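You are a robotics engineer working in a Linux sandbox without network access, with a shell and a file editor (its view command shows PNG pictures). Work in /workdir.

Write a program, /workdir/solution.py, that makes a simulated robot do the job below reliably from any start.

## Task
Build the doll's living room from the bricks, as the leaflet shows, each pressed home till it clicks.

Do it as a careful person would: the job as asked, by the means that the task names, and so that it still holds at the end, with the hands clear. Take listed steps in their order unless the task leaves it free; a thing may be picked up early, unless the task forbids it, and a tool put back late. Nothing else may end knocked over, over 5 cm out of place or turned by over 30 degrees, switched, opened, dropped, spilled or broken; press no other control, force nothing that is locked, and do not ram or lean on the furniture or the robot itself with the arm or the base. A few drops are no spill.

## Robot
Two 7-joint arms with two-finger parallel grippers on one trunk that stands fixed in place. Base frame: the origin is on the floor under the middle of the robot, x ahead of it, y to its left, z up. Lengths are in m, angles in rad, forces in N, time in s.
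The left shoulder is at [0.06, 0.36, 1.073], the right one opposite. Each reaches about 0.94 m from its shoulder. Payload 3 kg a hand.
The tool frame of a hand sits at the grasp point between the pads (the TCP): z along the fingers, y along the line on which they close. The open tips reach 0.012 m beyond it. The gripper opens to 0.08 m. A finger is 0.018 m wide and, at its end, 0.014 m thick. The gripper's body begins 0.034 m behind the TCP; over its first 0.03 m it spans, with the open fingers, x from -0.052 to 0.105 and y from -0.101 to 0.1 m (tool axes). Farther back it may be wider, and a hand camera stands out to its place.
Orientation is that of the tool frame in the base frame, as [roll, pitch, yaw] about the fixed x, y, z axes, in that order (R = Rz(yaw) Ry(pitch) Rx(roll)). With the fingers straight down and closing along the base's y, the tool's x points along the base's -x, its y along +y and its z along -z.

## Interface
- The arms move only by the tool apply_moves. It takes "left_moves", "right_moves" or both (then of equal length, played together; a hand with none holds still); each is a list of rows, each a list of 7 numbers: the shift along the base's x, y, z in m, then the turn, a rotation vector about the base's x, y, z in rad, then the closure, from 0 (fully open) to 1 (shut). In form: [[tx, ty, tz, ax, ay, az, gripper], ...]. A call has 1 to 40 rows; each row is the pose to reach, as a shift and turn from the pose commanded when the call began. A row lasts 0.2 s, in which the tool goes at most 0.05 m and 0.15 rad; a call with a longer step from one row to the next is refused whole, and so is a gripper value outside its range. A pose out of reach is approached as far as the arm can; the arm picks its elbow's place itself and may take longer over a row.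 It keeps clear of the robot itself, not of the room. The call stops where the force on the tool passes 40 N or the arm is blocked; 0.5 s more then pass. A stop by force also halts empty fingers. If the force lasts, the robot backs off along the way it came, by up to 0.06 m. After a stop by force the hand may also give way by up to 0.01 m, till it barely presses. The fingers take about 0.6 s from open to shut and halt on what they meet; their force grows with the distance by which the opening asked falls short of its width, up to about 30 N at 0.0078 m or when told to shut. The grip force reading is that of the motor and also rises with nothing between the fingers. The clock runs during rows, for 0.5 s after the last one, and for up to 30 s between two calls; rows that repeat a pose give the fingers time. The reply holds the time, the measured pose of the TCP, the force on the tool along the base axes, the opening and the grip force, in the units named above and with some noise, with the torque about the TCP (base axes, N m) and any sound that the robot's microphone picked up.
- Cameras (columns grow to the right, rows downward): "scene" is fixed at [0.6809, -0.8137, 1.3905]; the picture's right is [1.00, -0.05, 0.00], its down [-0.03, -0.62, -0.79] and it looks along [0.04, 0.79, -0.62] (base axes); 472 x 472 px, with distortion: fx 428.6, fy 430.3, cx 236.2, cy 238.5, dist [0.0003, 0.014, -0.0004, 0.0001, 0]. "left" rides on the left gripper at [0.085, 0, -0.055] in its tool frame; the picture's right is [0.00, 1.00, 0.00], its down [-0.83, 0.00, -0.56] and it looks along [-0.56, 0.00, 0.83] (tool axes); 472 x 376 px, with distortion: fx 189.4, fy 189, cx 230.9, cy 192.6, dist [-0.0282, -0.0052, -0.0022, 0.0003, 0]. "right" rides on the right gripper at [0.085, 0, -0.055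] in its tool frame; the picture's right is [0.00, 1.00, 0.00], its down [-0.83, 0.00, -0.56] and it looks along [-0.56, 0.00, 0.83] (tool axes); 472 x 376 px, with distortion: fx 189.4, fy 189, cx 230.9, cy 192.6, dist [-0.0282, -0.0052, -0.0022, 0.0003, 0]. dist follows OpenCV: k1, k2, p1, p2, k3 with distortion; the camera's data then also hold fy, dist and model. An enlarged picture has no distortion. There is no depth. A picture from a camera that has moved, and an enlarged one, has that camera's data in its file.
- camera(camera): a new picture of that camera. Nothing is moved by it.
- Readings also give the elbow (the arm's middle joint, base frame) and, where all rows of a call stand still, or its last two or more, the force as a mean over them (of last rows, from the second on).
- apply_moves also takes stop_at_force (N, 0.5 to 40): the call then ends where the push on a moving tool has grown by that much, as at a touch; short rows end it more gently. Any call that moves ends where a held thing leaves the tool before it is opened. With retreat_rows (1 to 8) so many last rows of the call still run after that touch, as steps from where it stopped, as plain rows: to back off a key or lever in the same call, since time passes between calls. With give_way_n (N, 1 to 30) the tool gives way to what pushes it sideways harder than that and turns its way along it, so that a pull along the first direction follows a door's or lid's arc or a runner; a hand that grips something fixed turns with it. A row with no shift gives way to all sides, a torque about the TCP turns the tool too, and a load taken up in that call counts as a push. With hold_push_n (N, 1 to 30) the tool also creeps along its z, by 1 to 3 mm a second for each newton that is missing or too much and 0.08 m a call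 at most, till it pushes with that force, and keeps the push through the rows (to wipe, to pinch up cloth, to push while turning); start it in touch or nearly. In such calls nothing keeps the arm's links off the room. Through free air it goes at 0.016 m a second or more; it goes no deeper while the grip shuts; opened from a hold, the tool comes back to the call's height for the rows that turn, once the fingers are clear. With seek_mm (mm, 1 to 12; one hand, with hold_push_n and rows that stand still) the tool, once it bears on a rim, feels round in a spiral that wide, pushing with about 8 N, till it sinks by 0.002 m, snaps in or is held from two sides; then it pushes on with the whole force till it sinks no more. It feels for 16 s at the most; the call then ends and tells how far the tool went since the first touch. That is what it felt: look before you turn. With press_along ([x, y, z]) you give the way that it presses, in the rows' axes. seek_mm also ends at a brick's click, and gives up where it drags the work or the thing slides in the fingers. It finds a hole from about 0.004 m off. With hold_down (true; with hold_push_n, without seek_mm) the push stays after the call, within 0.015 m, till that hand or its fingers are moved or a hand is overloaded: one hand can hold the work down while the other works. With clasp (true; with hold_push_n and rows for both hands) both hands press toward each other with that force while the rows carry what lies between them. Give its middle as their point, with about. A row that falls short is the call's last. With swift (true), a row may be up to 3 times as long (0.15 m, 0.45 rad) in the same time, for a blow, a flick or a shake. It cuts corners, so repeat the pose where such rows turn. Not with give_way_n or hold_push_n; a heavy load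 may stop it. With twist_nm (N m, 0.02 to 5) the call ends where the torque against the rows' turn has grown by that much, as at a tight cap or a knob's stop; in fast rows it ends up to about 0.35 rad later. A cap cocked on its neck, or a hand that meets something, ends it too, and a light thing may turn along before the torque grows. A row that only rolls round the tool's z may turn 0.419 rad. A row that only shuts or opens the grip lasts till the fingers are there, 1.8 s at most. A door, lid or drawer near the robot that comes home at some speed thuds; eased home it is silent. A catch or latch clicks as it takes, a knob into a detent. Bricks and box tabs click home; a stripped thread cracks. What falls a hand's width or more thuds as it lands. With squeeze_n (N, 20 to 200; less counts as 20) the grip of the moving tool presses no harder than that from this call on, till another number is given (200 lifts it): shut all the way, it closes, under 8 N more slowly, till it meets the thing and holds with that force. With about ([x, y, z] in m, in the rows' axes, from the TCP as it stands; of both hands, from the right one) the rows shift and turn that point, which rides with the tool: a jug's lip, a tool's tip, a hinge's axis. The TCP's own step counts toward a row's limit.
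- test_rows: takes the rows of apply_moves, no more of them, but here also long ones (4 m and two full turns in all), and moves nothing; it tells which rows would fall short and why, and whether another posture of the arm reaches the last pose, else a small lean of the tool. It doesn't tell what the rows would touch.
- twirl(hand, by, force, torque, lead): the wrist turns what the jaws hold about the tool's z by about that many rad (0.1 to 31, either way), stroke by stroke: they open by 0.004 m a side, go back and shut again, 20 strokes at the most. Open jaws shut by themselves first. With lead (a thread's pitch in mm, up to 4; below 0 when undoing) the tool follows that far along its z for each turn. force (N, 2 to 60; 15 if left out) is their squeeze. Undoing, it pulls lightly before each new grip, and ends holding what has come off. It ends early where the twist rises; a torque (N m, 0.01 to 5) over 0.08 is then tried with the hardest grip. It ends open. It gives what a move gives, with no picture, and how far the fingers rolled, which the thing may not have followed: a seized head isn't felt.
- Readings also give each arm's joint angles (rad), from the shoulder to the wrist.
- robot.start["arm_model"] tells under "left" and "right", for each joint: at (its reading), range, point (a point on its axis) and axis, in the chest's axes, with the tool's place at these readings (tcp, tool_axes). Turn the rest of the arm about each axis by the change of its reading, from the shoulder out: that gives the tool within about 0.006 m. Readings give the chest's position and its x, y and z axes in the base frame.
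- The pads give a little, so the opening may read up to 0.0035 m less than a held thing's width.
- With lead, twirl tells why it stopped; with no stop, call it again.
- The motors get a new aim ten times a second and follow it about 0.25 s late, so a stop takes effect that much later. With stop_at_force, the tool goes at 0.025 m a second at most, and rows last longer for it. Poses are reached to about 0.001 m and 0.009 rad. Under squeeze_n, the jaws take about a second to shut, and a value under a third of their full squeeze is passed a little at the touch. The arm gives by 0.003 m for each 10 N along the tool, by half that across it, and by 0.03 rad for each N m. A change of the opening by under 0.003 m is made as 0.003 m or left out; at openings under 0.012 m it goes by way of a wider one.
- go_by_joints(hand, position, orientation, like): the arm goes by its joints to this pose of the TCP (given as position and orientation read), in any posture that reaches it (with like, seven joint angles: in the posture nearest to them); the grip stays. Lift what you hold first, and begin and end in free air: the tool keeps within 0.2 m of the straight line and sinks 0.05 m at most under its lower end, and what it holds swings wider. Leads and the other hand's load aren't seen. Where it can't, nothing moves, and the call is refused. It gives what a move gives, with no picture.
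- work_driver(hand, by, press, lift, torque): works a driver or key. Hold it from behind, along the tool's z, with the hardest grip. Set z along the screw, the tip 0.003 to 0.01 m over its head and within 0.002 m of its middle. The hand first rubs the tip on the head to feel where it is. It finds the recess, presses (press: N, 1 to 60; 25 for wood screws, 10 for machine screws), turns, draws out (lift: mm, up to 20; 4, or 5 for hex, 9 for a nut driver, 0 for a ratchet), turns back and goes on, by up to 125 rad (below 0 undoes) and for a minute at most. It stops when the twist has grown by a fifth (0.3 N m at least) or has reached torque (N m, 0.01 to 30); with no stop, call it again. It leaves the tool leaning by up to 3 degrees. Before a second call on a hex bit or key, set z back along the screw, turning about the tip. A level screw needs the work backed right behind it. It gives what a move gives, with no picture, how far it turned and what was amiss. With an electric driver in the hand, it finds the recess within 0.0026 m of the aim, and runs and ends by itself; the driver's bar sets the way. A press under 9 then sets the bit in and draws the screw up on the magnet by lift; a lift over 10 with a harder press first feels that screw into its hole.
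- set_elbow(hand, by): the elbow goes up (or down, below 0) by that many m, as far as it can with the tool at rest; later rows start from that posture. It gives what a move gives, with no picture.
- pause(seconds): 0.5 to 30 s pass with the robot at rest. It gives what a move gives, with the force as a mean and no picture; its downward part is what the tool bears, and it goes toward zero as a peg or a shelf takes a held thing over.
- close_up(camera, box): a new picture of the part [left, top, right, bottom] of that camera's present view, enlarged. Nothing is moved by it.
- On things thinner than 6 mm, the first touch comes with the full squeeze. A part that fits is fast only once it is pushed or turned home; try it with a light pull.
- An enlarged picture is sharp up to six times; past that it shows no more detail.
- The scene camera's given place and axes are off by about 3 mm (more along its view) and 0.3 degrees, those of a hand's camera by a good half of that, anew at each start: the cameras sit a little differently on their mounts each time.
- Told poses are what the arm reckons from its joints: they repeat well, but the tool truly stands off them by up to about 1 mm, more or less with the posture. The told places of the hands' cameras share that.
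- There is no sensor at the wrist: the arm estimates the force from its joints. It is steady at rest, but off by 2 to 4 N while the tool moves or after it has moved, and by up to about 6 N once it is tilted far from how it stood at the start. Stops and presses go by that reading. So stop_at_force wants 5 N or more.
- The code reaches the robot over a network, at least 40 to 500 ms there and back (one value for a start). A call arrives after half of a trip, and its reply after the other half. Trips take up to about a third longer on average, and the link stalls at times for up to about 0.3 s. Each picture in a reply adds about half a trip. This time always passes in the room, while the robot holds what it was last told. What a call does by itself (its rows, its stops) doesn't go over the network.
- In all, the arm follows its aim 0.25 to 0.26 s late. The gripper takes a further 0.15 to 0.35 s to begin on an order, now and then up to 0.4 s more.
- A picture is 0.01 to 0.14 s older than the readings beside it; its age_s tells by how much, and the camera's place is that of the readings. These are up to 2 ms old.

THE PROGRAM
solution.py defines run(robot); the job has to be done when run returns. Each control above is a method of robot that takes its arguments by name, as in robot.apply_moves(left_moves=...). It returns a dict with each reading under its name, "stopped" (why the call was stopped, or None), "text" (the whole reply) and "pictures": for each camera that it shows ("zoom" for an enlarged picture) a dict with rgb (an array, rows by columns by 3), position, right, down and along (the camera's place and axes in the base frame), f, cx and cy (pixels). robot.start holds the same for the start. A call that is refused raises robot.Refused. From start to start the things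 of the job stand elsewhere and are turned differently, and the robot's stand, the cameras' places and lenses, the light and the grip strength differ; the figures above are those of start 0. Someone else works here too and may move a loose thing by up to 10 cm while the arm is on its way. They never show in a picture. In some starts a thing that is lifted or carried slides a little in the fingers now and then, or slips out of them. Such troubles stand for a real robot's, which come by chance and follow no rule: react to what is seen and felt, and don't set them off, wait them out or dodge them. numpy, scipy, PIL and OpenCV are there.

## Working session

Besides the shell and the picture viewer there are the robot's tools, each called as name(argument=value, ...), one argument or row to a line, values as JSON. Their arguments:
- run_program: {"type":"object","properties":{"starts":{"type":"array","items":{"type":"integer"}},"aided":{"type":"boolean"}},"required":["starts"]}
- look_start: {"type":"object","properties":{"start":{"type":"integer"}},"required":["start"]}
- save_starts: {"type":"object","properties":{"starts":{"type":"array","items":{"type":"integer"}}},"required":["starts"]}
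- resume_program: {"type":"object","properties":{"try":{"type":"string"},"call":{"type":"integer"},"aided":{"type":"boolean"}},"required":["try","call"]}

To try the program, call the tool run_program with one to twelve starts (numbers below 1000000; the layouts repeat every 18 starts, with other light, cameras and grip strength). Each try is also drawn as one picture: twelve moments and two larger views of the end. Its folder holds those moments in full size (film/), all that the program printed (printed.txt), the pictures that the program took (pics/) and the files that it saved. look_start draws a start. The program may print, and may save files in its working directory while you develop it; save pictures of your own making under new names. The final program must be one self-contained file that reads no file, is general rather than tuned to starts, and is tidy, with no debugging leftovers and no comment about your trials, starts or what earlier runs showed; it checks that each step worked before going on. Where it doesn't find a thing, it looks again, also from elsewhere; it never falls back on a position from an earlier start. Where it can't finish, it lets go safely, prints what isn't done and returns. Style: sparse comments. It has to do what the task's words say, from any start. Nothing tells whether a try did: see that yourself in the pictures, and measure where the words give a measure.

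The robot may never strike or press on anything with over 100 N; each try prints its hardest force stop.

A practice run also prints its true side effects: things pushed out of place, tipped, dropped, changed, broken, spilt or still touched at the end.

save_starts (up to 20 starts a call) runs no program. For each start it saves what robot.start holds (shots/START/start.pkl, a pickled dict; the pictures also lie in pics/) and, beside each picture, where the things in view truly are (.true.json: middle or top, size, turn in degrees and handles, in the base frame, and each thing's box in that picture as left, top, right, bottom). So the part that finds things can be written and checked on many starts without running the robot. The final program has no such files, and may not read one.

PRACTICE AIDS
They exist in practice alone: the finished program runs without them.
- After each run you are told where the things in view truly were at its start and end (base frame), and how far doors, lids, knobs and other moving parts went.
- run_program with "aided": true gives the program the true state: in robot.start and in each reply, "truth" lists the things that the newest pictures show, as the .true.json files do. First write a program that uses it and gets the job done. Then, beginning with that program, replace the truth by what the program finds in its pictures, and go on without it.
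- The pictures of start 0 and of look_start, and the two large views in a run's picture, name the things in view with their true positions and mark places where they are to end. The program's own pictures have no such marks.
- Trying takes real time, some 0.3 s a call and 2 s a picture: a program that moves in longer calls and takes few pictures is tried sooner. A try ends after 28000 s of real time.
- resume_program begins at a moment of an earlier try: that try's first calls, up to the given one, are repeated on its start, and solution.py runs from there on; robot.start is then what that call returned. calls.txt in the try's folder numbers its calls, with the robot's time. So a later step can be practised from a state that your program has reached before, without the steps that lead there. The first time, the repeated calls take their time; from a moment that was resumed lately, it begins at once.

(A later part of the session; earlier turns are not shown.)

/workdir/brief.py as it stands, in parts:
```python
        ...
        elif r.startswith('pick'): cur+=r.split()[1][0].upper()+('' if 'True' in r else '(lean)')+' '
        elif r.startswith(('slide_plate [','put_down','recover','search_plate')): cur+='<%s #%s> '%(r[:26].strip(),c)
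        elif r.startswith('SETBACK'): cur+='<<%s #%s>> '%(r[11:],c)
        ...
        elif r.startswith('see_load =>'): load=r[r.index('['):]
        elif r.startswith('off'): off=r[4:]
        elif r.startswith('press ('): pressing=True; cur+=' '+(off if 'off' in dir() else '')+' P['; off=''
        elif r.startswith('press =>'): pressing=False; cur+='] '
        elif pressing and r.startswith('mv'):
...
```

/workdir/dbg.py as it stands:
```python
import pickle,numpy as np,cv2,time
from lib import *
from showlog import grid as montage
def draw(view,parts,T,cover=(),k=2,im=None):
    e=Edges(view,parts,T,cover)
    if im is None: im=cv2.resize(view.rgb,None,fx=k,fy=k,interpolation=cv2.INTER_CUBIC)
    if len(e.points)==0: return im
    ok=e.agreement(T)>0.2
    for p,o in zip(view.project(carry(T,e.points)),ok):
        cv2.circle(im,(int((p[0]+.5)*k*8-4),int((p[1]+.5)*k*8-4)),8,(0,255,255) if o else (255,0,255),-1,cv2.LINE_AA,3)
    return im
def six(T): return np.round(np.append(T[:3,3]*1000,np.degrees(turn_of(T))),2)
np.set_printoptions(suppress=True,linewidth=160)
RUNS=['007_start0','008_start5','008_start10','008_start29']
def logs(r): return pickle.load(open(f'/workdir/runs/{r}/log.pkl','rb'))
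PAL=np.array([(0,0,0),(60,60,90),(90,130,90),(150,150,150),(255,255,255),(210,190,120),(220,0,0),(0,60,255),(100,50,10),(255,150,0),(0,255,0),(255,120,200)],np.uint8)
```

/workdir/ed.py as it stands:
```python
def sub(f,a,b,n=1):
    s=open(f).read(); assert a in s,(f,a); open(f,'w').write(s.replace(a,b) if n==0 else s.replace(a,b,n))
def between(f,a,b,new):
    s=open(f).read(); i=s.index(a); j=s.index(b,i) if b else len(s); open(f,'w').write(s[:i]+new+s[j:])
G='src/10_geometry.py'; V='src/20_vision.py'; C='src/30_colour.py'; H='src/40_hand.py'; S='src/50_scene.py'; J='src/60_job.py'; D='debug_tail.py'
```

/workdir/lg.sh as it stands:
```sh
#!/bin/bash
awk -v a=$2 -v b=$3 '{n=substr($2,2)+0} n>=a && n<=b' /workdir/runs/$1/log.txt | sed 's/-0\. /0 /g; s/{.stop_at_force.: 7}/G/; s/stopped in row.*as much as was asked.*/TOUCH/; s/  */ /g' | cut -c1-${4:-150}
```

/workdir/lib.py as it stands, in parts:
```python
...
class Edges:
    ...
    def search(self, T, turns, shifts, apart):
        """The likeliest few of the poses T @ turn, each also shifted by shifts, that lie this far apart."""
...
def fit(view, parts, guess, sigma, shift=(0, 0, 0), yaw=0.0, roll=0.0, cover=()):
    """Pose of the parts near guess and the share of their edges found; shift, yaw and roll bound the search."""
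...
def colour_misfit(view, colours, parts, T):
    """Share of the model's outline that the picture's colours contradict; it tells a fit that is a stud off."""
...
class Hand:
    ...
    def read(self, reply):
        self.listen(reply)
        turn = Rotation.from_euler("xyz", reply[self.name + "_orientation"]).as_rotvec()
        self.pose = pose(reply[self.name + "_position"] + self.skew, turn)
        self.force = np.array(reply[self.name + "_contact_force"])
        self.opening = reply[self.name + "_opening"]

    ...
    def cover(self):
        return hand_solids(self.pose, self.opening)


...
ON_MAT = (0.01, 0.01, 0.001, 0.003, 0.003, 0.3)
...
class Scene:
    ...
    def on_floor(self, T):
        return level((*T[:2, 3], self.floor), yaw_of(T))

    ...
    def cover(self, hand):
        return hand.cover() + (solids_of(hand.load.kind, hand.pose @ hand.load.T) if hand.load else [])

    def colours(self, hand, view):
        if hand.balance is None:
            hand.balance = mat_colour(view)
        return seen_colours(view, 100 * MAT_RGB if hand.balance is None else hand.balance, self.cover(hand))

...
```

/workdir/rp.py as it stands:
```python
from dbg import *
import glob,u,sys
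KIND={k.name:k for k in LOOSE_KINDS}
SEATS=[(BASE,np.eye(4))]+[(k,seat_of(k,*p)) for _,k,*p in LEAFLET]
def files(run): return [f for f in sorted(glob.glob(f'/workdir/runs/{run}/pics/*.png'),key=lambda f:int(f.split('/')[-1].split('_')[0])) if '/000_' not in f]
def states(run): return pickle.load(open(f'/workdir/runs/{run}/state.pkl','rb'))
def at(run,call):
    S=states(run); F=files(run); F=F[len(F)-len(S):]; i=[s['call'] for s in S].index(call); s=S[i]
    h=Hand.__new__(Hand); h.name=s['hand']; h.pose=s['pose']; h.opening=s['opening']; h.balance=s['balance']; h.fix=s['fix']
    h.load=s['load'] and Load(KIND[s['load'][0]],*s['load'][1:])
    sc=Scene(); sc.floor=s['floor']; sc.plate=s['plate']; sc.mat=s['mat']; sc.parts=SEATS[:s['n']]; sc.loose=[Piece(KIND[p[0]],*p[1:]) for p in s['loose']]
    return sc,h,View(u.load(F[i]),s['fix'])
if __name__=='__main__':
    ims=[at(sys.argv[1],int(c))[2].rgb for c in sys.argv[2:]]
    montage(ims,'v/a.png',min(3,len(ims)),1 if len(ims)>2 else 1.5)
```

run_program(
  starts=[10,101,102,103,104,105],
)

```text
start 10: the program ran to its end; ended at 1760 s after 870 calls; force stops 0; side effects: none; picture: runs/011_start10/film.png
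truly, at the start (base frame, m): beige base plate middle [0.747, -0.043, 0.751], turned -90.0 degrees; red two-by-three brick middle [0.865, 0.324, 0.758], turned -90.0 degrees; red two-by-three brick middle [0.743, 0.32, 0.758], turned 93.0 degrees; red two-by-three brick middle [0.75, -0.213, 0.758], turned 88.0 degrees; red two-by-three brick middle [0.693, -0.402, 0.758], turned 90.0 degrees; red two-by-three brick middle [0.815, -0.213, 0.758], turned -90.0 degrees; red two-by-three brick middle [0.741, 0.244, 0.758], turned -88.0 degrees; blue two-by-two building tile middle [0.806, 0.255, 0.749], turned 88.0 degrees; white two-by-two building tile middle [0.75, -0.283, 0.749], turned -86.0 degrees; white two-by-two building tile middle [0.818, -0.357, 0.749], turned -93.0 degrees; blue two-by-two building tile middle [0.68, 0.143, 0.749], turned 91.0 degrees; red one-by-four brick middle [0.67, 0.221, 0.758], turned 91.0 degrees; red one-by-four brick middle [0.668, 0.315, 0.758], turned 92.0 degrees; red two-by-three brick middle [0.801, 0.323, 0.758], turned 95.0 degrees; red two-by-three brick middle [0.812, -0.288, 0.758], turned -88.0 degrees; white two-by-two brick middle [0.868, 0.256, 0.758], turned 91.0 degrees
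truly, at the end (base frame, m): beige base plate middle [0.729, -0.034, 0.751], turned -92.0 degrees; red two-by-three brick middle [0.771, 0.045, 0.783], turned -2.0 degrees; red two-by-three brick middle [0.768, -0.051, 0.764], turned 178.0 degrees; red two-by-three brick middle [0.766, -0.115, 0.783], turned -2.0 degrees; red two-by-three brick middle [0.766, -0.115, 0.764], turned 178.0 degrees; red two-by-three brick middle [0.771, 0.045, 0.764], turned -2.0 degrees; blue two-by-two building tile middle [0.762, 0.013, 0.775], turned -2.0 degrees; white two-by-two building tile middle [0.761, -0.019, 0.775], turned -92.0 degrees; white two-by-two building tile middle [0.76, -0.051, 0.775], turned 178.0 degrees; blue two-by-two building tile middle [0.759, -0.083, 0.775], turned 88.0 degrees; red one-by-four brick middle [0.784, -0.067, 0.783], turned 88.0 degrees; red one-by-four brick middle [0.786, -0.004, 0.783], turned 88.0 degrees; red two-by-three brick middle [0.767, -0.083, 0.764], turned -2.0 degrees; white two-by-two brick middle [0.698, 0.015, 0.764], turned 88.0 degrees; brown two-by-two brick middle [0.678, -0.112, 0.764], turned 178.0 degrees; yellow two-by-six building plate middle [0.697, -0.017, 0.777], turned 88.0 degrees
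trying again: the base plate is not seen plainly
trying again: the base plate is not seen plainly
trying again: the base plate is not seen plainly
trying again: the red 1x4 brick did not go home
trying again: the red 1x4 brick did not go home
trying again: the base plate is not seen plainly
trying again: the base plate is not seen plainly
trying again: the base plate is not seen plainly
trying again: the base plate is not seen plainly
trying again: the base plate is not seen plainly
trying again: the base plate is not seen plainly
trying again: the base plate is not seen plainly
stopped: the base plate is not seen plainly
not built: the last 1 pieces of the leaflet, from the pink round plate on
clicks 19 pulled [-0.011  0.007  0.   ]
sim 1759 real 3681

start 101: the program ran to its end; ended at 1642 s after 1028 calls; force stops 3, the hardest at 42 N; side effects: none; picture: runs/011_start101/film.png
truly, at the start (base frame, m): beige base plate middle [0.754, 0.053, 0.751], turned -94.0 degrees; red two-by-three brick middle [0.898, 0.411, 0.758], turned -94.0 degrees; red two-by-three brick middle [0.777, 0.415, 0.758], turned 88.0 degrees; red two-by-three brick middle [0.745, -0.117, 0.758], turned 84.0 degrees; red two-by-three brick middle [0.674, -0.302, 0.758], turned 85.0 degrees; red two-by-three brick middle [0.81, -0.122, 0.758], turned -94.0 degrees; red two-by-three brick middle [0.769, 0.34, 0.758], turned -92.0 degrees; blue two-by-two building tile middle [0.834, 0.346, 0.749], turned 84.0 degrees; white two-by-two building tile middle [0.739, -0.187, 0.749], turned -90.0 degrees; white two-by-two building tile middle [0.802, -0.266, 0.749], turned -97.0 degrees; blue two-by-two building tile middle [0.7, 0.243, 0.749], turned 86.0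 degrees; red one-by-four brick middle [0.696, 0.322, 0.758], turned 86.0 degrees; red one-by-four brick middle [0.701, 0.416, 0.758], turned 87.0 degrees; red two-by-three brick middle [0.834, 0.414, 0.758], turned 90.0 degrees; red two-by-three brick middle [0.801, -0.196, 0.758], turned -92.0 degrees; white two-by-two brick middle [0.897, 0.342, 0.758], turned 87.0 degrees
truly, at the end (base frame, m): beige base plate middle [0.743, 0.05, 0.751], turned -98.0 degrees; red two-by-three brick middle [0.794, 0.123, 0.783], turned -9.0 degrees; red two-by-three brick middle [0.79, 0.091, 0.764], turned -8.0 degrees; red two-by-three brick middle [0.78, 0.028, 0.764], turned 171.0 degrees; red two-by-three brick middle [0.771, -0.035, 0.783], turned -9.0 degrees; red two-by-three brick middle [0.771, -0.036, 0.764], turned 172.0 degrees; red two-by-three brick middle [0.794, 0.123, 0.764], turned 171.0 degrees; blue two-by-two building tile middle [0.782, 0.092, 0.775], turned -8.0 degrees; white two-by-two building tile middle [0.777, 0.061, 0.775], turned -99.0 degrees; white two-by-two building tile middle [0.772, 0.029, 0.775], turned -99.0 degrees; blue two-by-two building tile middle [0.768, -0.003, 0.775], turned 82.0 degrees; red one-by-four brick middle [0.794, 0.01, 0.784], turned 82.0 degrees; red one-by-four brick middle [0.803, 0.073, 0.783], turned 82.0 degrees; red two-by-three brick middle [0.785, 0.059, 0.764], turned -8.0 degrees; red two-by-three brick middle [0.776, -0.004, 0.764], turned 172.0 degrees; white two-by-two brick middle [0.718, 0.102, 0.764], turned 81.0 degrees
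trying again: the grip on the white tile missed
trying again: the blue tile did not go home
trying again: the red 1x4 brick did not go home
trying again: the red 1x4 brick did not go home
trying again: the red 1x4 brick did not go home
trying again: the red 1x4 brick did not go home
trying again: the base plate is not seen plainly
trying again: the base plate is not seen plainly
trying again: the base plate is not seen plainly
trying again: the base plate is not seen plainly
trying again: the base plate is not seen plainly
trying again: the base plate is not seen plainly
trying again: the base plate is not seen plainly
stopped: the base plate is not seen plainly
not built: the last 1 pieces of the leaflet, from the pink round plate on
clicks 19 pulled [-0.009 -0.005  0.   ]
sim 1642 real 3609

start 102: the program ran to its end; ended at 1151 s after 751 calls; force stops 0; side effects: none; picture: runs/011_start102/film.png
truly, at the start (base frame, m): beige base plate middle [0.746, 0.045, 0.751], turned -92.0 degrees; red two-by-three brick middle [0.88, 0.406, 0.758], turned -92.0 degrees; red two-by-three brick middle [0.758, 0.407, 0.758], turned 90.0 degrees; red two-by-three brick middle [0.743, -0.126, 0.758], turned 86.0 degrees; red two-by-three brick middle [0.677, -0.313, 0.758], turned 87.0 degrees; red two-by-three brick middle [0.808, -0.129, 0.758], turned -92.0 degrees; red two-by-three brick middle [0.753, 0.332, 0.758], turned -91.0 degrees; blue two-by-two building tile middle [0.818, 0.339, 0.749], turned 86.0 degrees; white two-by-two building tile middle [0.739, -0.195, 0.749], turned -88.0 degrees; white two-by-two building tile middle [0.804, -0.273, 0.749], turned -96.0 degrees; blue two-by-two building tile middle [0.687, 0.233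, 0.749], turned 88.0 degrees; red one-by-four brick middle [0.681, 0.311, 0.758], turned 88.0 degrees; red one-by-four brick middle [0.683, 0.405, 0.758], turned 89.0 degrees; red two-by-three brick middle [0.816, 0.408, 0.758], turned 92.0 degrees; red two-by-three brick middle [0.801, -0.203, 0.758], turned -90.0 degrees; white two-by-two brick middle [0.881, 0.338, 0.758], turned 89.0 degrees
truly, at the end (base frame, m): beige base plate middle [0.746, 0.047, 0.751], turned -94.0 degrees; red two-by-three brick middle [0.791, 0.124, 0.783], turned -4.0 degrees; red two-by-three brick middle [0.789, 0.092, 0.764], turned 176.0 degrees; red two-by-three brick middle [0.783, -0.004, 0.764], turned -4.0 degrees; red two-by-three brick middle [0.781, -0.036, 0.783], turned -4.0 degrees; red two-by-three brick middle [0.785, 0.028, 0.764], turned -4.0 degrees; red two-by-three brick middle [0.791, 0.124, 0.764], turned 176.0 degrees; blue two-by-two building tile middle [0.781, 0.092, 0.775], turned -4.0 degrees; white two-by-two building tile middle [0.777, 0.028, 0.775], turned -94.0 degrees; white two-by-two building tile middle [0.779, 0.06, 0.775], turned 176.0 degrees; blue two-by-two building tile middle [0.775, -0.003, 0.775], turned 86.0 degrees; red one-by-four brick middle [0.8, 0.011, 0.783], turned 86.0 degrees; red one-by-four brick middle [0.804, 0.075, 0.783], turned 86.0 degrees; red two-by-three brick middle [0.787, 0.06, 0.764], turned -4.0 degrees; red two-by-three brick middle [0.781, -0.036, 0.764], turned -4.0 degrees; white two-by-two brick middle [0.717, 0.097, 0.764], turned 86.0 degrees
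trying again: stopped in row 4 (left hand): the held thing left the tool; the commanded pose is now the measured one
trying again: the base plate is not seen plainly
trying again: the base plate is not seen plainly
trying again: the base plate is not seen plainly
trying again: the base plate is not seen plainly
trying again: the base plate is not seen plainly
trying again: the base plate is not seen plainly
trying again: the base plate is not seen plainly
stopped: the base plate is not seen plainly
not built: the last 1 pieces of the leaflet, from the pink round plate on
clicks 19 pulled [0.003 0.001 0.   ]
sim 1151 real 2312

start 103: the program ran to its end; ended at 1034 s after 678 calls; force stops 0; side effects: none; picture: runs/011_start103/film.png
truly, at the start (base frame, m): beige base plate middle [0.738, -0.033, 0.751], turned -93.0 degrees; red two-by-three brick middle [0.875, 0.328, 0.758], turned -93.0 degrees; red two-by-three brick middle [0.753, 0.33, 0.758], turned 90.0 degrees; red two-by-three brick middle [0.732, -0.203, 0.758], turned 85.0 degrees; red two-by-three brick middle [0.665, -0.389, 0.758], turned 87.0 degrees; red two-by-three brick middle [0.797, -0.206, 0.758], turned -93.0 degrees; red two-by-three brick middle [0.747, 0.254, 0.758], turned -91.0 degrees; blue two-by-two building tile middle [0.812, 0.261, 0.749], turned 85.0 degrees; white two-by-two building tile middle [0.728, -0.273, 0.749], turned -89.0 degrees; white two-by-two building tile middle [0.792, -0.351, 0.749], turned -96.0 degrees; blue two-by-two building tile middle [0.68, 0.156, 0.749], turned 88.0 degrees; red one-by-four brick middle [0.674, 0.235, 0.758], turned 88.0 degrees; red one-by-four brick middle [0.678, 0.329, 0.758], turned 89.0 degrees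; red two-by-three brick middle [0.81, 0.33, 0.758], turned 92.0 degrees; red two-by-three brick middle [0.79, -0.281, 0.758], turned -91.0 degrees; white two-by-two brick middle [0.875, 0.259, 0.758], turned 88.0 degrees
truly, at the end (base frame, m): beige base plate middle [0.706, 0.041, 0.751], turned -93.0 degrees; red two-by-three brick middle [0.75, 0.119, 0.783], turned -3.0 degrees; red two-by-three brick middle [0.75, 0.119, 0.764], turned 177.0 degrees; red two-by-three brick middle [0.743, -0.009, 0.764], turned -3.0 degrees; red two-by-three brick middle [0.742, -0.041, 0.783], turned -3.0 degrees; blue two-by-two building tile middle [0.741, 0.087, 0.775], turned -3.0 degrees; white two-by-two building tile middle [0.739, 0.055, 0.775], turned -93.0 degrees; white two-by-two building tile middle [0.737, 0.023, 0.775], turned 177.0 degrees; blue two-by-two building tile middle [0.735, -0.009, 0.775], turned 87.0 degrees; red one-by-four brick middle [0.76, 0.006, 0.783], turned 87.0 degrees; red one-by-four brick middle [0.764, 0.07, 0.783], turned 87.0 degrees; red two-by-three brick middle [0.742, -0.041, 0.764], turned -3.0 degrees; white two-by-two brick middle [0.677, 0.091, 0.764], turned 87.0 degrees; brown two-by-two brick middle [0.654, -0.036, 0.764], turned -3.0 degrees; yellow two-by-six building plate middle [0.675, 0.059, 0.777], turned 87.0 degrees; green round brick middle [0.654, -0.036, 0.783], turned -93.0 degrees
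trying again: the base plate is not seen plainly
trying again: the base plate is not seen plainly
trying again: the base plate is not seen plainly
trying again: the base plate is not seen plainly
trying again: the base plate is not seen plainly
trying again: the base plate is not seen plainly
trying again: the base plate is not seen plainly
stopped: the base plate is not seen plainly
not built: the last 1 pieces of the leaflet, from the pink round plate on
clicks 19 pulled [-0.041  0.077  0.   ]
sim 1034 real 2124

start 104: the program ran to its end; ended at 1254 s after 829 calls; force stops 3, the hardest at 42 N; side effects: none; picture: runs/011_start104/film.png
truly, at the start (base frame, m): beige base plate middle [0.75, 0.062, 0.751], turned -92.0 degrees; red two-by-three brick middle [0.883, 0.424, 0.758], turned -92.0 degrees; red two-by-three brick middle [0.761, 0.424, 0.758], turned 90.0 degrees; red two-by-three brick middle [0.747, -0.109, 0.758], turned 86.0 degrees; red two-by-three brick middle [0.681, -0.296, 0.758], turned 87.0 degrees; red two-by-three brick middle [0.812, -0.111, 0.758], turned -92.0 degrees; red two-by-three brick middle [0.756, 0.349, 0.758], turned -90.0 degrees; blue two-by-two building tile middle [0.821, 0.357, 0.749], turned 86.0 degrees; white two-by-two building tile middle [0.743, -0.178, 0.749], turned -88.0 degrees; white two-by-two building tile middle [0.808, -0.255, 0.749], turned -95.0 degrees; blue two-by-two building tile middle [0.691, 0.25, 0.749], turned 88.0 degrees; red one-by-four brick middle [0.684, 0.328, 0.758], turned 88.0 degrees; red one-by-four brick middle [0.686, 0.423, 0.758], turned 89.0 degrees; red two-by-three brick middle [0.819, 0.425, 0.758], turned 92.0 degrees; red two-by-three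 brick middle [0.805, -0.186, 0.758], turned -90.0 degrees; white two-by-two brick middle [0.884, 0.355, 0.758], turned 89.0 degrees
truly, at the end (base frame, m): beige base plate middle [0.696, 0.043, 0.751], turned -95.0 degrees; red two-by-three brick middle [0.884, 0.423, 0.758], turned -92.0 degrees; red two-by-three brick middle [0.74, 0.087, 0.764], turned 175.0 degrees; red two-by-three brick middle [0.734, 0.023, 0.764], turned 175.0 degrees; red two-by-three brick middle [0.729, -0.041, 0.764], turned -5.0 degrees; red two-by-three brick middle [0.813, -0.112, 0.758], turned -92.0 degrees; red two-by-three brick middle [0.743, 0.119, 0.764], turned -5.0 degrees; blue two-by-two building tile middle [0.732, 0.088, 0.775], turned -5.0 degrees; white two-by-two building tile middle [0.729, 0.056, 0.775], turned -95.0 degrees; white two-by-two building tile middle [0.726, 0.024, 0.775], turned 175.0 degrees; blue two-by-two building tile middle [0.724, -0.008, 0.775], turned 85.0 degrees; red one-by-four brick middle [0.703, 0.259, 0.758], turned 86.0 degrees; red one-by-four brick middle [0.687, 0.422, 0.758], turned 89.0 degrees; red two-by-three brick middle [0.737, 0.055, 0.764], turned -5.0 degrees; red two-by-three brick middle [0.731, -0.009, 0.764], turned -5.0 degrees; white two-by-two brick middle [0.885, 0.354, 0.758], turned 89.0 degrees
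trying again: the base plate has moved
trying again: the red 2x3 brick has slid in the fingers
trying again: the base plate has moved
trying again: the base plate has moved
trying again: the blue tile has slid in the fingers
trying again: the red 1x4 brick did not go home
trying again: the red 1x4 brick did not go home
trying again: the red 1x4 brick did not go home
trying again: the red 1x4 brick did not go home
trying again: the red 1x4 brick did not go home
trying again: the red 1x4 brick did not go home
trying again: the red 1x4 brick can't be lined up
stopped: the red 1x4 brick can't be lined up
not built: the last 10 pieces of the leaflet, from the red 1x4 brick on
clicks 10 pulled [-0.111 -0.01   0.   ]
sim 1254 real 2975

start 105: the program ran to its end; ended at 736 s after 432 calls; force stops 2, the hardest at 40 N; side effects: none; picture: runs/011_start105/film.png
truly, at the start (base frame, m): beige base plate middle [0.748, -0.067, 0.751], turned -88.0 degrees; red two-by-three brick middle [0.856, 0.303, 0.758], turned -88.0 degrees; red two-by-three brick middle [0.735, 0.295, 0.758], turned 94.0 degrees; red two-by-three brick middle [0.757, -0.238, 0.758], turned 90.0 degrees; red two-by-three brick middle [0.705, -0.428, 0.758], turned 91.0 degrees; red two-by-three brick middle [0.822, -0.236, 0.758], turned -88.0 degrees; red two-by-three brick middle [0.734, 0.22, 0.758], turned -87.0 degrees; blue two-by-two building tile middle [0.799, 0.232, 0.749], turned 90.0 degrees; white two-by-two building tile middle [0.758, -0.307, 0.749], turned -84.0 degrees; white two-by-two building tile middle [0.828, -0.38, 0.749], turned -92.0 degrees; blue two-by-two building tile middle [0.676, 0.116, 0.749], turned 92.0 degrees; red one-by-four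 brick middle [0.664, 0.194, 0.758], turned 92.0 degrees; red one-by-four brick middle [0.66, 0.288, 0.758], turned 93.0 degrees; red two-by-three brick middle [0.792, 0.3, 0.758], turned 96.0 degrees; red two-by-three brick middle [0.821, -0.311, 0.758], turned -86.0 degrees; white two-by-two brick middle [0.862, 0.235, 0.758], turned 93.0 degrees
truly, at the end (base frame, m): beige base plate middle [0.684, -0.011, 0.751], turned -88.0 degrees; red two-by-three brick middle [0.857, 0.303, 0.758], turned -88.0 degrees; red two-by-three brick middle [0.722, 0.038, 0.764], turned -178.0 degrees; red two-by-three brick middle [0.724, -0.026, 0.764], turned -178.0 degrees; red two-by-three brick middle [0.705, -0.428, 0.758], turned 91.0 degrees; red two-by-three brick middle [0.726, -0.09, 0.764], turned 2.0 degrees; red two-by-three brick middle [0.721, 0.07, 0.764], turned 2.0 degrees; blue two-by-two building tile middle [0.717, 0.216, 0.749], turned -87.0 degrees; white two-by-two building tile middle [0.715, 0.006, 0.775], turned -88.0 degrees; white two-by-two building tile middle [0.716, -0.026, 0.775], turned -178.0 degrees; blue two-by-two building tile middle [0.715, -0.07, 0.779], turned 70.0 degrees; red one-by-four brick middle [0.664, 0.195, 0.758], turned 92.0 degrees; red one-by-four brick middle [0.66, 0.289, 0.758], turned 93.0 degrees; red two-by-three brick middle [0.723, 0.006, 0.764], turned 2.0 degrees; red two-by-three brick middle [0.725, -0.058, 0.764], turned 2.0 degrees; white two-by-two brick middle [0.862, 0.235, 0.758], turned 93.0 degrees
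trying again: the blue tile did not go home
trying again: the grip on the blue tile missed
trying again: stopped in row 4 (left hand): the force on the tool passed its limit at 40 N (the readings are from after the stop); the commanded pose is now the measured one
trying again: the blue tile met something on the way down
trying again: the blue tile met something on the way down
trying again: the blue tile met something on the way down
trying again: the blue tile met something on the way down
stopped: the blue tile met something on the way down
not built: the last 12 pieces of the leaflet, from the blue tile on
clicks 8 pulled [-0.072  0.057  0.   ]
sim 736 real 1585
```

```bash
cd /workdir && python3 - <<'E'
from ed import *
s=open('brief.py').read()
s=s.replace("elif r.startswith('off'): off=r[4:]","elif r.startswith('line_up =>'): off=r[15:]").replace("elif r.startswith('press =>'): pressing=False; cur+='] '","elif r.startswith('press =>'): pressing=False; cur+='] '")
s=s.replace("('slide_plate [','put_down','recover','search_plate')","('slide_plate [','put_down','take_off','clear_away')")
open('brief.py','w').write(s)
E
python3 brief.py 011_start103 | cut -c1-260 | tail -16; ./lg.sh 011_start103 655 664
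```

```text
#322 11 red 1x4 brick L zz [-0.16 -0.02 5.34 | 0.05 0.06 0.06] P[47.4/1 46.9/8 44.1/11! 44.0/1 ] zS[-0.02 -0.15 -0.17 | -0.02 0.22 0.03] 
#342 12 red 2x3 brick L(lean) <put_down #347> L zzz [0.33 0.20 6.18 | 0.10 -0.25 -0.04] P[49.1/1 48.6/10 45.4/13 45.3/21! 45.3/1 ] zS[0.01 0.05 -0.12 | -0.05 -0.39 0.09] 
#377 13 red 2x3 brick R plate:0.71#386 zz [-0.06 0.44 5.38 | 0.39 0.31 -0.24] P[48.2/2 47.7/9 44.8/14 44.7/20! 44.6/2 ] zS[-0.03 -0.34 -0.31 | 0.21 0.17 -0.26] 
#399 14 brown 2x2 brick R zzz [-0.23 -0.46 6.05 | 0.22 0.00 -0.07] P[30.3/2 29.5/10 26.5/14! 26.5/2 ] zS[-0.07 -1.01 -0.98 | -0.11 0.05 -0.12] 
#421 15 white 2x2 brick R zz [-0.46 -0.10 5.92 | -0.08 0.17 -0.46] P[30.8/3 29.4/9 27.1/13! 27.1/2 ] zS[0.04 0.32 0.26 | 0.12 0.35 -0.09] 
#442 16 white 2x2 brick L(lean) <put_down #449> L zz [0.41 -0.20 5.54 | 0.13 -0.16 0.03] P[28.8/2 28.1/10 25.2/14! 25.2/0 ] zS[-0.01 0.24 0.28 | -0.13 0.12 -0.32] 
#476 17 orange 2x6 plate R z [-0.25 -0.05 5.67 | -0.13 0.20 -0.24] P[43.1/4 42.6/11 42.5/19 39.5/22! 39.5/5 ] zS[0.01 -0.21 -0.21 | -0.03 0.28 -0.13] 
#497 18 green round brick L z [0.35 0.12 5.34 | -0.15 -0.14 0.33] P[48.3/1 47.5/7 44.9/10! 44.9/-0 ] zS[-0.21 -0.19 -0.53 | 0.02 0.10 -0.14] 
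#516 19 pink round plate L z<<line_up the base plate is not seen plainly #527>> <put_down #530> 
#536 19 pink round plate L z<<line_up the base plate is not seen plainly #547>> <put_down #550> 
#556 19 pink round plate L z<<line_up the base plate is not seen plainly #567>> <put_down #570> 
#576 19 pink round plate L z<<line_up the base plate is not seen plainly #587>> <put_down #590> 
#596 19 pink round plate L z<<line_up the base plate is not seen plainly #607>> <put_down #610> 
#616 19 pink round plate L z<<line_up the base plate is not seen plainly #627>> <put_down #630> 
#636 19 pink round plate L z<<line_up the base plate is not seen plainly #647>> <put_down #650> 
#656 19 pink round plate L z<<line_up the base plate is not seen plainly #667>> <put_down #670> 
 999.5 #655 mv l 3 [0. 0. 0.] [0 0 -0.] -> [0.7019, 0.2298, 0.7596] F [-0.3, 1.4, -1.2] o 0.0396 0.1 
1001.1 #656 mv l 5 [ 0. 0. 57.9] [0 0. 0.] -> [0.7016, 0.2292, 0.8147] F [-0.6, -0.1, -1.3] o 0.0396 0.0 
1001.1 #656 add ======== 19 pink round plate [-48.00 -80.00 44.80 | 0.00 0.00 0.00]
1001.1 #656 pick left [702.00 229.49 745.42 | 0.00 0.00 -2.51] cost 0.00 final True gap 0.048 heading -93 tilt 0
1002.4 #657 mv l 1 [-0.4 -0.4 2.8] [0 0. 0.2] -> [0.7006, 0.229, 0.8173] F [1.2, 0.7, -0.3] o 0.0474 0.0 
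1002.4 #658 camera {'camera': 'left'} 
1002.4 #658 identify => pink round plate 703 230 -2 z -0.0 d 0.1 0.96
1004.3 #659 mv l 4 [ 0.7 0.5 -29.2] [0 0 0.6] -> [0.7021, 0.2293, 0.788] F [0.8, 1.1, -1.4] o 0.0474 0.0 
1006.4 #660 mv l 8 [ -0.8 0.2 -28.8] [0 0 -0.] -> [0.7009, 0.2295, 0.759] F [0.1, 0.5, -1.0] o 0.0474 0.1 G 
1008.0 #661 mv l 3 [0. 0. 0.] [0. 0. 0.] -> [0.7008, 0.2295, 0.7591] F [0.2, 0.6, -1.0] o 0.0306 27.3 
1008.0 #661 set_on 
1009.8 #662 mv l 6 [ 0. 0. 61.3] [0 0. 0.] -> [0.701, 0.2294, 0.8206] F [0.4, 0.9, -2.0] o 0.0306 26.5 
1012.1 #663 mv l 9 [ -47.8 -265.6 -0.2] [ 0. 0. -0.9] -> [0.653, -0.0361, 0.8199] F [1.0, 1.1, 0.4] o 0.0306 26.9 
1012.1 #664 camera {'camera': 'left'} 
1012.1 #664 fit see_load pink round plate [-0.29 0.16 0.69 | -0.31 -0.01 -0.62] 0.86
1012.1 #664 fit see_load pink round plate [-0.02 0.10 0.01 | -0.01 -0.00 -0.57] 0.84
1012.1 #664 see_load => True [-0.31 0.25 0.71 | -0.01 -0.00 -0.57]
1012.1 #664 fit track_plate base plate [-0.28 0.35 1.48 | 0.04 0.03 0.05] 0.91
1012.1 #664 misfit 0.0050
```

```bash
cd /workdir && ./lg.sh 011_start103 667 667; grep -h -B2 "not seen plainly" runs/011_start{10,101,102}/log.txt | grep -v SETBACK | cut -c1-120 | head -24; cat > mis.py <<'E'
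from rp import *
ims=[];lab=[]
for a in sys.argv[1:]:
    r,c=a.split(':'); sc,h,v=at(r,int(c)); cover=sc.cover(h)
    T,s=fit(v,sc.parts,sc.on_floor(sc.plate),ON_MAT,(0.003,0.003,0),0.02,cover=cover); col=sc.colours(h,v)[0]
    print(a,round(s,2),colour_misfit(v,col,sc.parts,T))
    ims.append(draw(v,sc.parts,T,cover,k=1)); lab.append(PAL[col])
montage(ims+lab,'v/a.png',len(ims),1)
E
python3 mis.py 011_start103:667
```

```text
1015.1 #667 close_up {'camera': 'left', 'box': [100, 150, 360, 357]} 
1015.1 #667 fit see_load pink round plate [0.10 -0.27 0.07 | -0.47 -0.04 -0.17] 0.91
1015.1 #667 fit see_load pink round plate [-0.01 0.25 0.19 | -0.01 -0.01 -0.02] 0.91
1015.1 #667 see_load => True [-0.23 0.23 0.96 | -0.02 -0.01 -0.59]
1015.1 #667 fit track_plate base plate [0.12 -0.00 1.79 | 0.01 0.03 0.18] 0.92
1015.1 #667 misfit 0.0265
1015.1 #667 SETBACK in line_up the base plate is not seen plainly
1015.1 #667 withdraw 
1015.1 #667 recover 
 133.3 #51     see_load => True [-0.04 0.23 1.48 | 0.01 0.01 -0.11]
 133.3 #51     fit track_plate base plate [-0.58 -1.23 1.18 | -0.11 0.09 -0.30] 0.70
--
 172.6 #71     see_load => True [-0.04 0.78 1.51 | 0.05 -0.01 -0.20]
 172.6 #71     fit track_plate base plate [0.78 -2.08 1.00 | -0.16 -0.05 -0.23] 0.63
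--
 211.4 #91     see_load => True [-0.03 0.67 1.16 | 0.05 -0.00 -0.04]
 211.4 #91     fit track_plate base plate [-1.03 -1.19 1.05 | 0.08 0.17 -0.35] 0.58
--
1451.8 #719     fit track_plate base plate [0.09 -0.04 2.44 | 0.03 -0.02 0.26] 0.89
1451.8 #719     misfit 0.0249
--
1492.6 #739     fit track_plate base plate [0.03 0.07 2.71 | 0.00 0.02 0.23] 0.90
1492.6 #739     misfit 0.0246
--
1532.7 #759     fit track_plate base plate [-0.00 0.03 2.57 | 0.01 -0.02 0.25] 0.90
1532.7 #759     misfit 0.0264
--
1573.8 #779     fit track_plate base plate [0.08 0.20 2.42 | 0.01 -0.00 0.22] 0.87
1573.8 #779     misfit 0.0256
--
1614.1 #799     fit track_plate base plate [0.15 0.10 2.75 | 0.04 -0.01 0.15] 0.89
1614.1 #799     misfit 0.0249
--
011_start103:667 0.92 0.026534684252805057
```

View /workdir/v/a.png

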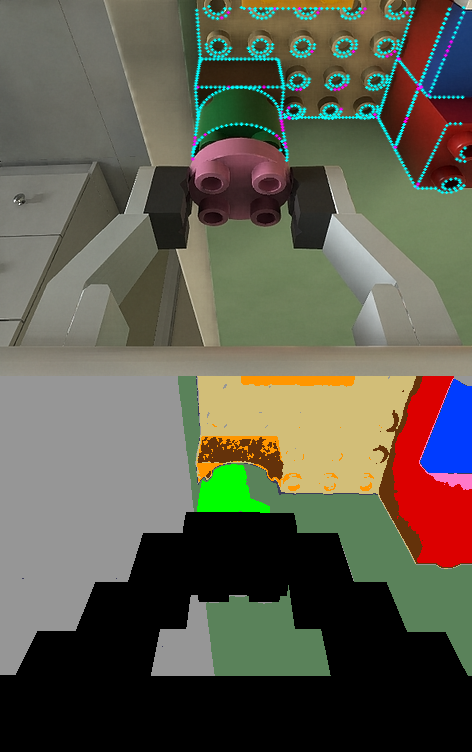

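```bash
cd /workdir && for r in 10 101 102 103 104 105; do echo == $r; grep -h -e mount -e 'contact =>' runs/011_start$r/log.txt | cut -c1-110 | head -6; done; python3 - <<'E'
import re,numpy as np,collections
for r in (10,101,102,103,104,105):
    D=collections.defaultdict(list); h=None;cal=0
    for l in open(f'runs/011_start{r}/log.txt'):
        if 'add ===' in l: cal=1
        m=re.search(r"(close_up|camera) \{'camera': '(\w)",l)
        if m: h=m[2]+m[1][:2]
        m=re.search(r'fit track_plate base plate \[(\S+) (\S+) (\S+) .*\] ([\d.]+)',l)
        if m and cal and float(m[4])>0.85: D[h+' plate z'].append(float(m[3]))
        m=re.search(r'see_load => True \[(\S+) (\S+) (\S+) ',l)
        if m and h.endswith('cl'): D[h[0]+' load z'].append(float(m[3]));  D[h[0]+' load x'].append(float(m[1]))
    print(r,{k:np.percentile(v,[10,50,90]).round(1).tolist() for k,v in sorted(D.items())})
E
```

```text
== 10
  22.8 #9     contact => right[0.00 0.00 22.60 | 0.00 -0.00 0.00]
  68.5 #25     contact => left[0.00 0.00 22.60 | 0.00 -0.00 0.00]
  77.3 #28     mount [1.39 0.38 1.61 | -0.14 0.08 0.05] 0.77 floor 0.7468
  99.5 #36     contact => right[0.00 0.00 22.60 | 0.00 -0.00 0.00]
 107.7 #39     mount [1.73 -0.43 -2.50 | 0.03 -0.03 -0.04] 1.18 floor 0.7448
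1156.3 #577     contact => right[0.00 0.00 22.60 | 0.00 -0.00 180.00]
== 101
  14.8 #7     contact => left[0.00 0.00 22.60 | 0.00 -0.00 0.00]
  52.4 #24     contact => left[0.00 0.00 22.60 | 0.00 -0.00 0.00]
  58.8 #27     mount [-0.80 -0.42 0.37 | 0.20 -0.04 -0.01] 1.87 floor 0.7463
  78.2 #35     contact => right[0.00 0.00 22.60 | 0.00 -0.00 0.00]
  84.7 #38     mount [0.45 -1.11 -0.46 | -0.19 0.14 0.09] 1.04 floor 0.7459
1135.4 #725     contact => right[0.00 -16.00 22.60 | 0.00 -0.00 0.00]
== 102
  14.6 #7     contact => left[0.00 0.00 22.60 | 0.00 -0.00 0.00]
  49.7 #23     contact => left[0.00 0.00 22.60 | 0.00 -0.00 0.00]
  56.0 #26     mount [-0.45 1.18 2.82 | -0.02 0.20 0.14] 1.11 floor 0.7465
  74.5 #34     contact => right[0.00 0.00 22.60 | 0.00 -0.00 0.00]
  80.8 #37     mount [-0.17 -0.74 -2.66 | 0.07 -0.12 -0.08] 1.29 floor 0.7461
 676.5 #449     contact => left[0.00 0.00 22.60 | 0.00 -0.00 180.00]
== 103
  18.8 #9     contact => right[0.00 0.00 22.60 | 0.00 -0.00 0.00]
  54.5 #25     contact => left[0.00 0.00 22.60 | 0.00 -0.00 0.00]
  60.6 #28     mount [-0.68 0.11 -0.14 | -0.09 0.03 0.02] 1.41 floor 0.7466
  79.3 #36     contact => right[0.00 0.00 22.60 | 0.00 -0.00 0.00]
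  85.7 #39     mount [-1.79 0.83 -0.28 | 0.05 0.02 0.03] 0.61 floor 0.7454
 451.8 #292     contact => left[0.00 0.00 22.60 | 0.00 -0.00 0.00]
== 104
  35.8 #15     contact => left[0.00 0.00 22.60 | 0.00 -0.00 0.00]
  42.1 #18     mount [-1.48 0.81 -2.14 | 0.23 -0.02 0.00] 0.85 floor 0.7469
  42.1 #18     contact => left[0.00 0.00 22.60 | 0.00 -0.00 0.00]
  47.1 #22     contact => left[-32.00 0.00 22.60 | 0.00 -0.00 0.00]
  83.4 #38     contact => right[0.00 0.00 22.60 | 0.00 -0.00 0.00]
  89.9 #41     mount [-0.12 1.75 -0.11 | -0.06 -0.11 -0.08] 0.73 floor 0.7460
== 105
  19.6 #9     contact => right[0.00 0.00 22.60 | 0.00 -0.00 0.00]
  60.3 #25     contact => left[0.00 0.00 22.60 | 0.00 -0.00 0.00]
  67.1 #28     mount [0.45 1.14 3.08 | 0.19 -0.13 -0.09] 1.01 floor 0.7469
  86.7 #36     contact => right[0.00 0.00 22.60 | 0.00 -0.00 0.00]
  93.6 #39     mount [2.11 1.84 -1.73 | 0.11 0.09 0.04] 2.04 floor 0.7455
10 {'l load x': [-0.2, -0.1, -0.0], 'l load z': [0.9, 1.3, 2.1], 'lca plate z': [2.2, 2.3, 2.5], 'lcl plate z': [2.0, 2.2, 2.6], 'r load x': [-0.2, -0.1, -0.0], 'r load z': [-0.4, -0.0, 0.3], 'rca plate z': [-0.2, 0.0, 0.4], 'rcl plate z': [0.2, 0.4, 0.5]}
101 {'l load x': [-0.1, 0.0, 0.2], 'l load z': [-0.8, 0.1, 0.7], 'lca plate z': [0.4, 0.6, 0.6], 'lcl plate z': [0.3, 0.4, 0.6], 'r load x': [0.1, 0.1, 0.2], 'r load z': [-0.4, 0.4, 0.7], 'rca plate z': [0.0, 0.1, 0.4], 'rcl plate z': [0.1, 0.4, 0.6]}
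102 {'l load x': [-0.0, 0.1, 0.1], 'l load z': [-0.3, 0.4, 0.8], 'lca plate z': [0.4, 0.6, 0.9], 'lcl plate z': [0.4, 0.6, 0.8], 'r load x': [-0.0, -0.0, 0.1], 'r load z': [-2.7, -0.2, 0.6], 'rca plate z': [-0.1, -0.1, 0.2], 'rcl plate z': [-0.1, 0.1, 0.3]}
103 {'l load x': [-0.2, -0.2, -0.1], 'l load z': [0.3, 0.8, 1.6], 'lca plate z': [1.2, 1.5, 1.6], 'lcl plate z': [1.4, 1.6, 1.8], 'r load x': [-0.1, -0.1, -0.0], 'r load z': [-0.8, -0.1, 1.0], 'rca plate z': [0.2, 0.3, 0.4], 'rcl plate z': [-0.1, 0.1, 0.3]}
104 {'l load x': [0.2, 0.3, 0.5], 'l load z': [-0.7, 0.2, 0.9], 'lca plate z': [0.9, 0.9, 0.9], 'lcl plate z': [0.7, 0.9, 1.0], 'r load x': [0.2, 0.2, 0.2], 'r load z': [-2.2, -0.5, 0.5], 'rca plate z': [-0.2, 0.1, 0.1], 'rcl plate z': [0.1, 0.2, 0.4]}
105 {'l load x': [-0.2, -0.0, 0.2], 'l load z': [0.1, 0.3, 1.4], 'lca plate z': [1.5, 1.6, 1.7], 'lcl plate z': [1.3, 1.5, 1.6], 'r load x': [-0.1, 0.0, 0.1], 'r load z': [-0.9, 0.2, 0.6], 'rca plate z': [0.1, 0.3, 0.5], 'rcl plate z': [0.3, 0.4, 0.5]}
```

```bash
cd /workdir && python3 brief.py 011_start10 011_start101 011_start104 | grep -e 1x4 -e start | cut -c1-480
```

```text
011_start10
#356 10 red 1x4 brick L zzzz [0.07 0.43 5.48 | -0.17 -0.14 0.36] P[47.4/1 47.4/6 47.3/18 47.3/22 47.1/30 47.1/34 47.2/2 ] zS[0.79 -2.21 2.02 | -0.87 4.54 -0.00] <take_off #383> <<make_fast the red 1x4 brick did not go home #386>> <put_down #389> 
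#395 10 red 1x4 brick L zzz [0.38 0.13 4.74 | -0.15 -0.03 0.28] P[47.9/-0 47.9/7 47.9/13 47.8/23 47.7/29 47.6/34 47.7/-1 ] zS[0.37 0.50 3.43 | -0.75 -0.04 -0.04]   P[65.8/1 65.7/8 65.7/15 65.7/24 65.7/31 65.7/37 65.9/1 ] zS[0.44 0.41 3.27 | -0.70 -0.19 0.00]   P[65.9/3 65.9/10 65.8/18 65.8/25 65.8/32 65.8/37 65.9/0 ] zS[0.52 1.09 3.83 | -0.60 0.51 -0.06] <take_off #444> <<make_fast the red 1x4 brick did not go home #447>> <put_down #450> 
#456 10 red 1x4 brick L zz [-0.04 -0.32 4.90 | 0.10 -0.14 0.39] P[47.0/-0 46.4/6 44.6/12 44.6/19 44.5/27 44.4/33 44.5/-0 ] zS[-0.30 0.15 1.40 | -0.08 0.99 -0.12]   P[64.7/-0 62.5/5 61.6/10! 61.6/1 ] zS[-0.19 0.16 0.25 | 0.02 0.65 -0.11] 
#488 11 red 1x4 brick L zz [-0.14 -0.24 5.29 | -0.29 -0.01 0.25] P[47.3/1 46.5/8 44.7/14 44.7/21 44.6/29 44.5/33 44.6/0 ] zS[0.01 -0.32 0.45 | -0.62 0.04 0.08]   P[64.0/-1 62.4/4 61.6/12! 61.6/-0 ] zS[-0.11 0.05 0.08 | -0.08 0.54 0.00] 
011_start101
#373 10 red 1x4 brick L zzzz [0.54 0.14 5.68 | -0.35 -0.73 0.21] P[48.5/-0 48.4/7 48.4/14 48.3/21 48.3/29 48.2/35 48.3/-1 ] zS[0.40 0.58 2.64 | -0.72 -0.12 0.14]   P[65.3/1 65.3/9 65.3/17 65.3/24 65.2/32 65.2/37 65.4/-0 ] zS[0.38 1.00 2.71 | -1.11 -0.25 0.01]   P[65.3/4 65.2/12 65.2/19 65.2/26 65.1/34 65.1/38 65.3/3 ] zS[0.53 1.00 2.69 | -1.03 -0.21 0.00] <take_off #424> <<make_fast the red 1x4 brick did not go home #427>> <put_down #430> 
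#436 10 red 1x4 brick L zzz [0.10 -0.12 5.59 | -0.26 -0.74 0.00] P[49.6/0 49.6/8 49.6/16 49.5/24 49.4/31 49.4/32 49.5/1 ] zS[-0.03 0.03 2.61 | -0.46 -0.16 0.07]   P[65.3/2 65.3/10 65.3/17 65.3/24 65.2/33 65.2/38 65.2/1 ] zS[0.07 0.83 2.85 | -1.07 -0.12 -0.04]   P[65.3/2 65.3/11 65.3/18 65.3/26 65.2/33 65.2/36 65.3/2 ] zS[0.14 0.86 2.85 | -1.06 -0.03 -0.04] <take_off #485> <<make_fast the red 1x4 brick did not go home #488>> <put_down #491> 
#497 10 red 1x4 brick L zz [-0.24 0.12 6.48 | -0.46 -0.66 0.26] P[48.4/0 48.4/7 48.4/15 48.3/22 48.3/30 48.2/33 48.4/0 ] zS[0.65 0.34 2.52 | -0.47 -0.31 0.27]   P[65.2/3 65.1/11 65.1/18 65.0/25 65.0/33 65.0/37 65.1/2 ] zS[0.67 0.46 2.86 | -0.75 -0.21 -0.15]   P[65.2/1 65.2/8 65.2/15 65.2/23 65.1/30 65.1/38 65.2/2 ] zS[0.79 -0.03 2.38 | -0.43 -0.38 0.02] <take_off #544> <<make_fast the red 1x4 brick did not go home #547>> <put_down #550> 
#556 10 red 1x4 brick L zz [-0.14 0.18 6.15 | -0.38 -0.71 -0.04] P[49.1/0 49.1/9 49.1/17 49.0/23 48.9/31 48.9/33 49.1/0 ] zS[0.67 -0.16 2.38 | -0.54 -0.44 -0.02]   P[65.3/2 65.3/9 65.3/16 65.2/24 65.2/33 65.2/37 65.3/0 ] zS[0.83 0.03 2.60 | -0.91 -0.50 -0.06]   P[65.3/4 65.3/11 65.3/18 65.3/25 65.2/32 65.1/4 90.3/-1 ] zS[0.50 0.38 2.73 | -1.14 0.00 0.09] <take_off #602> <<make_fast the red 1x4 brick did not go home #605>> <put_down #608> 
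#614 10 red 1x4 brick L zzzzzz [0.57 0.29 5.59 | -0.49 -1.65 0.67] P[48.2/-0 47.4/6 44.8/9! 44.8/-2 ] zS[-0.28 0.29 0.50 | 0.20 1.46 0.10] 
#642 11 red 1x4 brick L {['heard: pop'] #647} zzz [0.24 0.05 6.04 | -0.58 -1.76 0.40] P[49.5/1 49.0/9 46.3/11 46.1/18! 46.1/1 ] zS[-0.29 -0.07 -0.14 | -0.04 0.08 0.06] 
011_start104
#396 10 red 1x4 brick L zzz [-0.11 0.51 5.62 | 0.02 0.03 -0.45] P[48.9/0 48.7/7 48.7/17 48.6/22 48.6/30 48.5/34 48.5/1 ] zS[-0.04 -0.23 2.63 | -1.25 0.20 -0.43]   P[65.9/3 65.8/10 65.8/17 65.8/25 65.8/32 65.8/39 66.0/2 ] zS[-0.15 0.19 2.76 | -1.12 0.13 -0.46]   P[65.9/3 65.8/10 65.8/17 65.8/25 65.8/34 65.8/38 65.9/1 ] zS[-0.29 0.43 2.87 | -1.11 0.08 -0.42] <take_off #445> <<make_fast the red 1x4 brick did not go home #448>> plate:0.74#451 <put_down #451> 
#457 10 red 1x4 brick L zzz [0.25 0.41 6.00 | -0.02 0.11 -0.13] P[49.0/2 48.9/8 48.9/18 48.8/25 48.8/32 48.7/34 48.7/3 ] zS[0.52 0.22 2.83 | -0.99 0.26 -0.15]   P[65.8/2 65.7/10 65.7/17 65.7/24 65.7/34 65.7/36 65.7/39 65.7/0 ] zS[0.48 1.07 2.56 | -1.00 -0.33 -0.07]   P[65.7/4 65.7/12 65.6/20 65.6/27 65.6/34 65.5/39 66.0/0 ] zS[0.07 1.61 2.35 | -0.80 -0.07 -0.06] <take_off #507> <<make_fast the red 1x4 brick did not go home #510>> plate:0.74#513 <put_down #513> 
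#519 10 red 1x4 brick L zzz [0.41 0.26 6.12 | 0.13 -0.29 -0.16] P[51.7/1 51.7/8 51.6/17 51.6/24 51.4/32 51.4/34 51.5/3 ] zS[-0.20 0.20 2.44 | -1.13 0.04 -0.29]   P[65.9/1 65.8/9 65.8/16 65.8/24 65.8/31 65.8/38 65.9/1 ] zS[-0.15 0.22 2.66 | -1.29 0.15 -0.27]   P[65.9/2 65.9/10 65.8/17 65.8/24 65.8/32 65.8/39 65.9/2 ] zS[-0.28 0.51 2.82 | -1.27 0.05 -0.36] <take_off #568> <<make_fast the red 1x4 brick did not go home #571>> plate:0.74#574 <put_down #574> 
#580 10 red 1x4 brick L zzzz [0.08 0.59 5.57 | 0.24 -0.21 -0.45] P[48.9/1 48.8/8 48.7/16 48.7/24 48.6/29 48.5/34 48.7/2 ] zS[-0.03 0.70 2.53 | -1.27 -0.03 -0.48]   P[65.9/3 65.8/10 65.8/17 65.8/26 65.8/34 65.8/37 65.8/4 91.6/0 ] zS[0.41 1.56 3.09 | -0.57 -0.38 -0.31] <take_off #619> <<make_fast the red 1x4 brick did not go home #622>> plate:0.74#625 <put_down #625> 
#631 10 red 1x4 brick L zz [-0.06 -0.05 5.69 | -0.28 -0.70 0.16] P[48.5/1 48.4/8 48.3/16 48.3/24 48.2/31 48.2/35 48.1/2 ] zS[0.30 0.72 3.28 | -0.78 0.63 -0.05]   P[65.9/2 65.9/9 65.9/16 65.8/23 65.8/31 65.8/37 65.9/0 ] zS[0.37 1.00 3.46 | -0.74 0.46 -0.01]   P[65.7/4 65.7/11 65.7/19 65.6/26 65.6/33 66.1/5 91.1/1 ] zS[-0.03 0.44 3.10 | -0.88 -0.05 -0.16] <take_off #677> <<make_fast the red 1x4 brick did not go home #680>> plate:0.74#683 <put_down #683> 
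#689 10 red 1x4 brick L zzz [-0.14 -0.50 5.73 | -0.42 -1.82 0.15] P[50.9/3 50.9/11 50.9/17 50.8/25 50.7/32 50.6/35 50.6/2 ] zS[0.19 0.12 2.65 | -0.98 0.07 0.18]   P[65.8/2 65.7/10 65.7/17 65.7/24 65.7/33 65.7/38 65.8/2 ] zS[0.12 0.61 3.10 | -0.91 0.39 0.05]   P[66.0/5 65.8/12 65.8/19 65.8/26 65.8/33 66.0/5 90.4/-1 ] zS[0.42 0.37 2.67 | -0.69 0.08 0.05] <take_off #737> <<make_fast the red 1x4 brick did not go home #740>> <put_down #743> 
#749 10 red 1x4 brick L zzzzzzzzzz<<line_up the red 1x4 brick can't be lined up #779>> plate:0.74#782 <put_down #782> 
#788 10 red 1x4 brick L zzzzzzzzzz<<line_up the red 1x4 brick can't be lined up #818>> plate:0.73#821 <put_down #821> 
```

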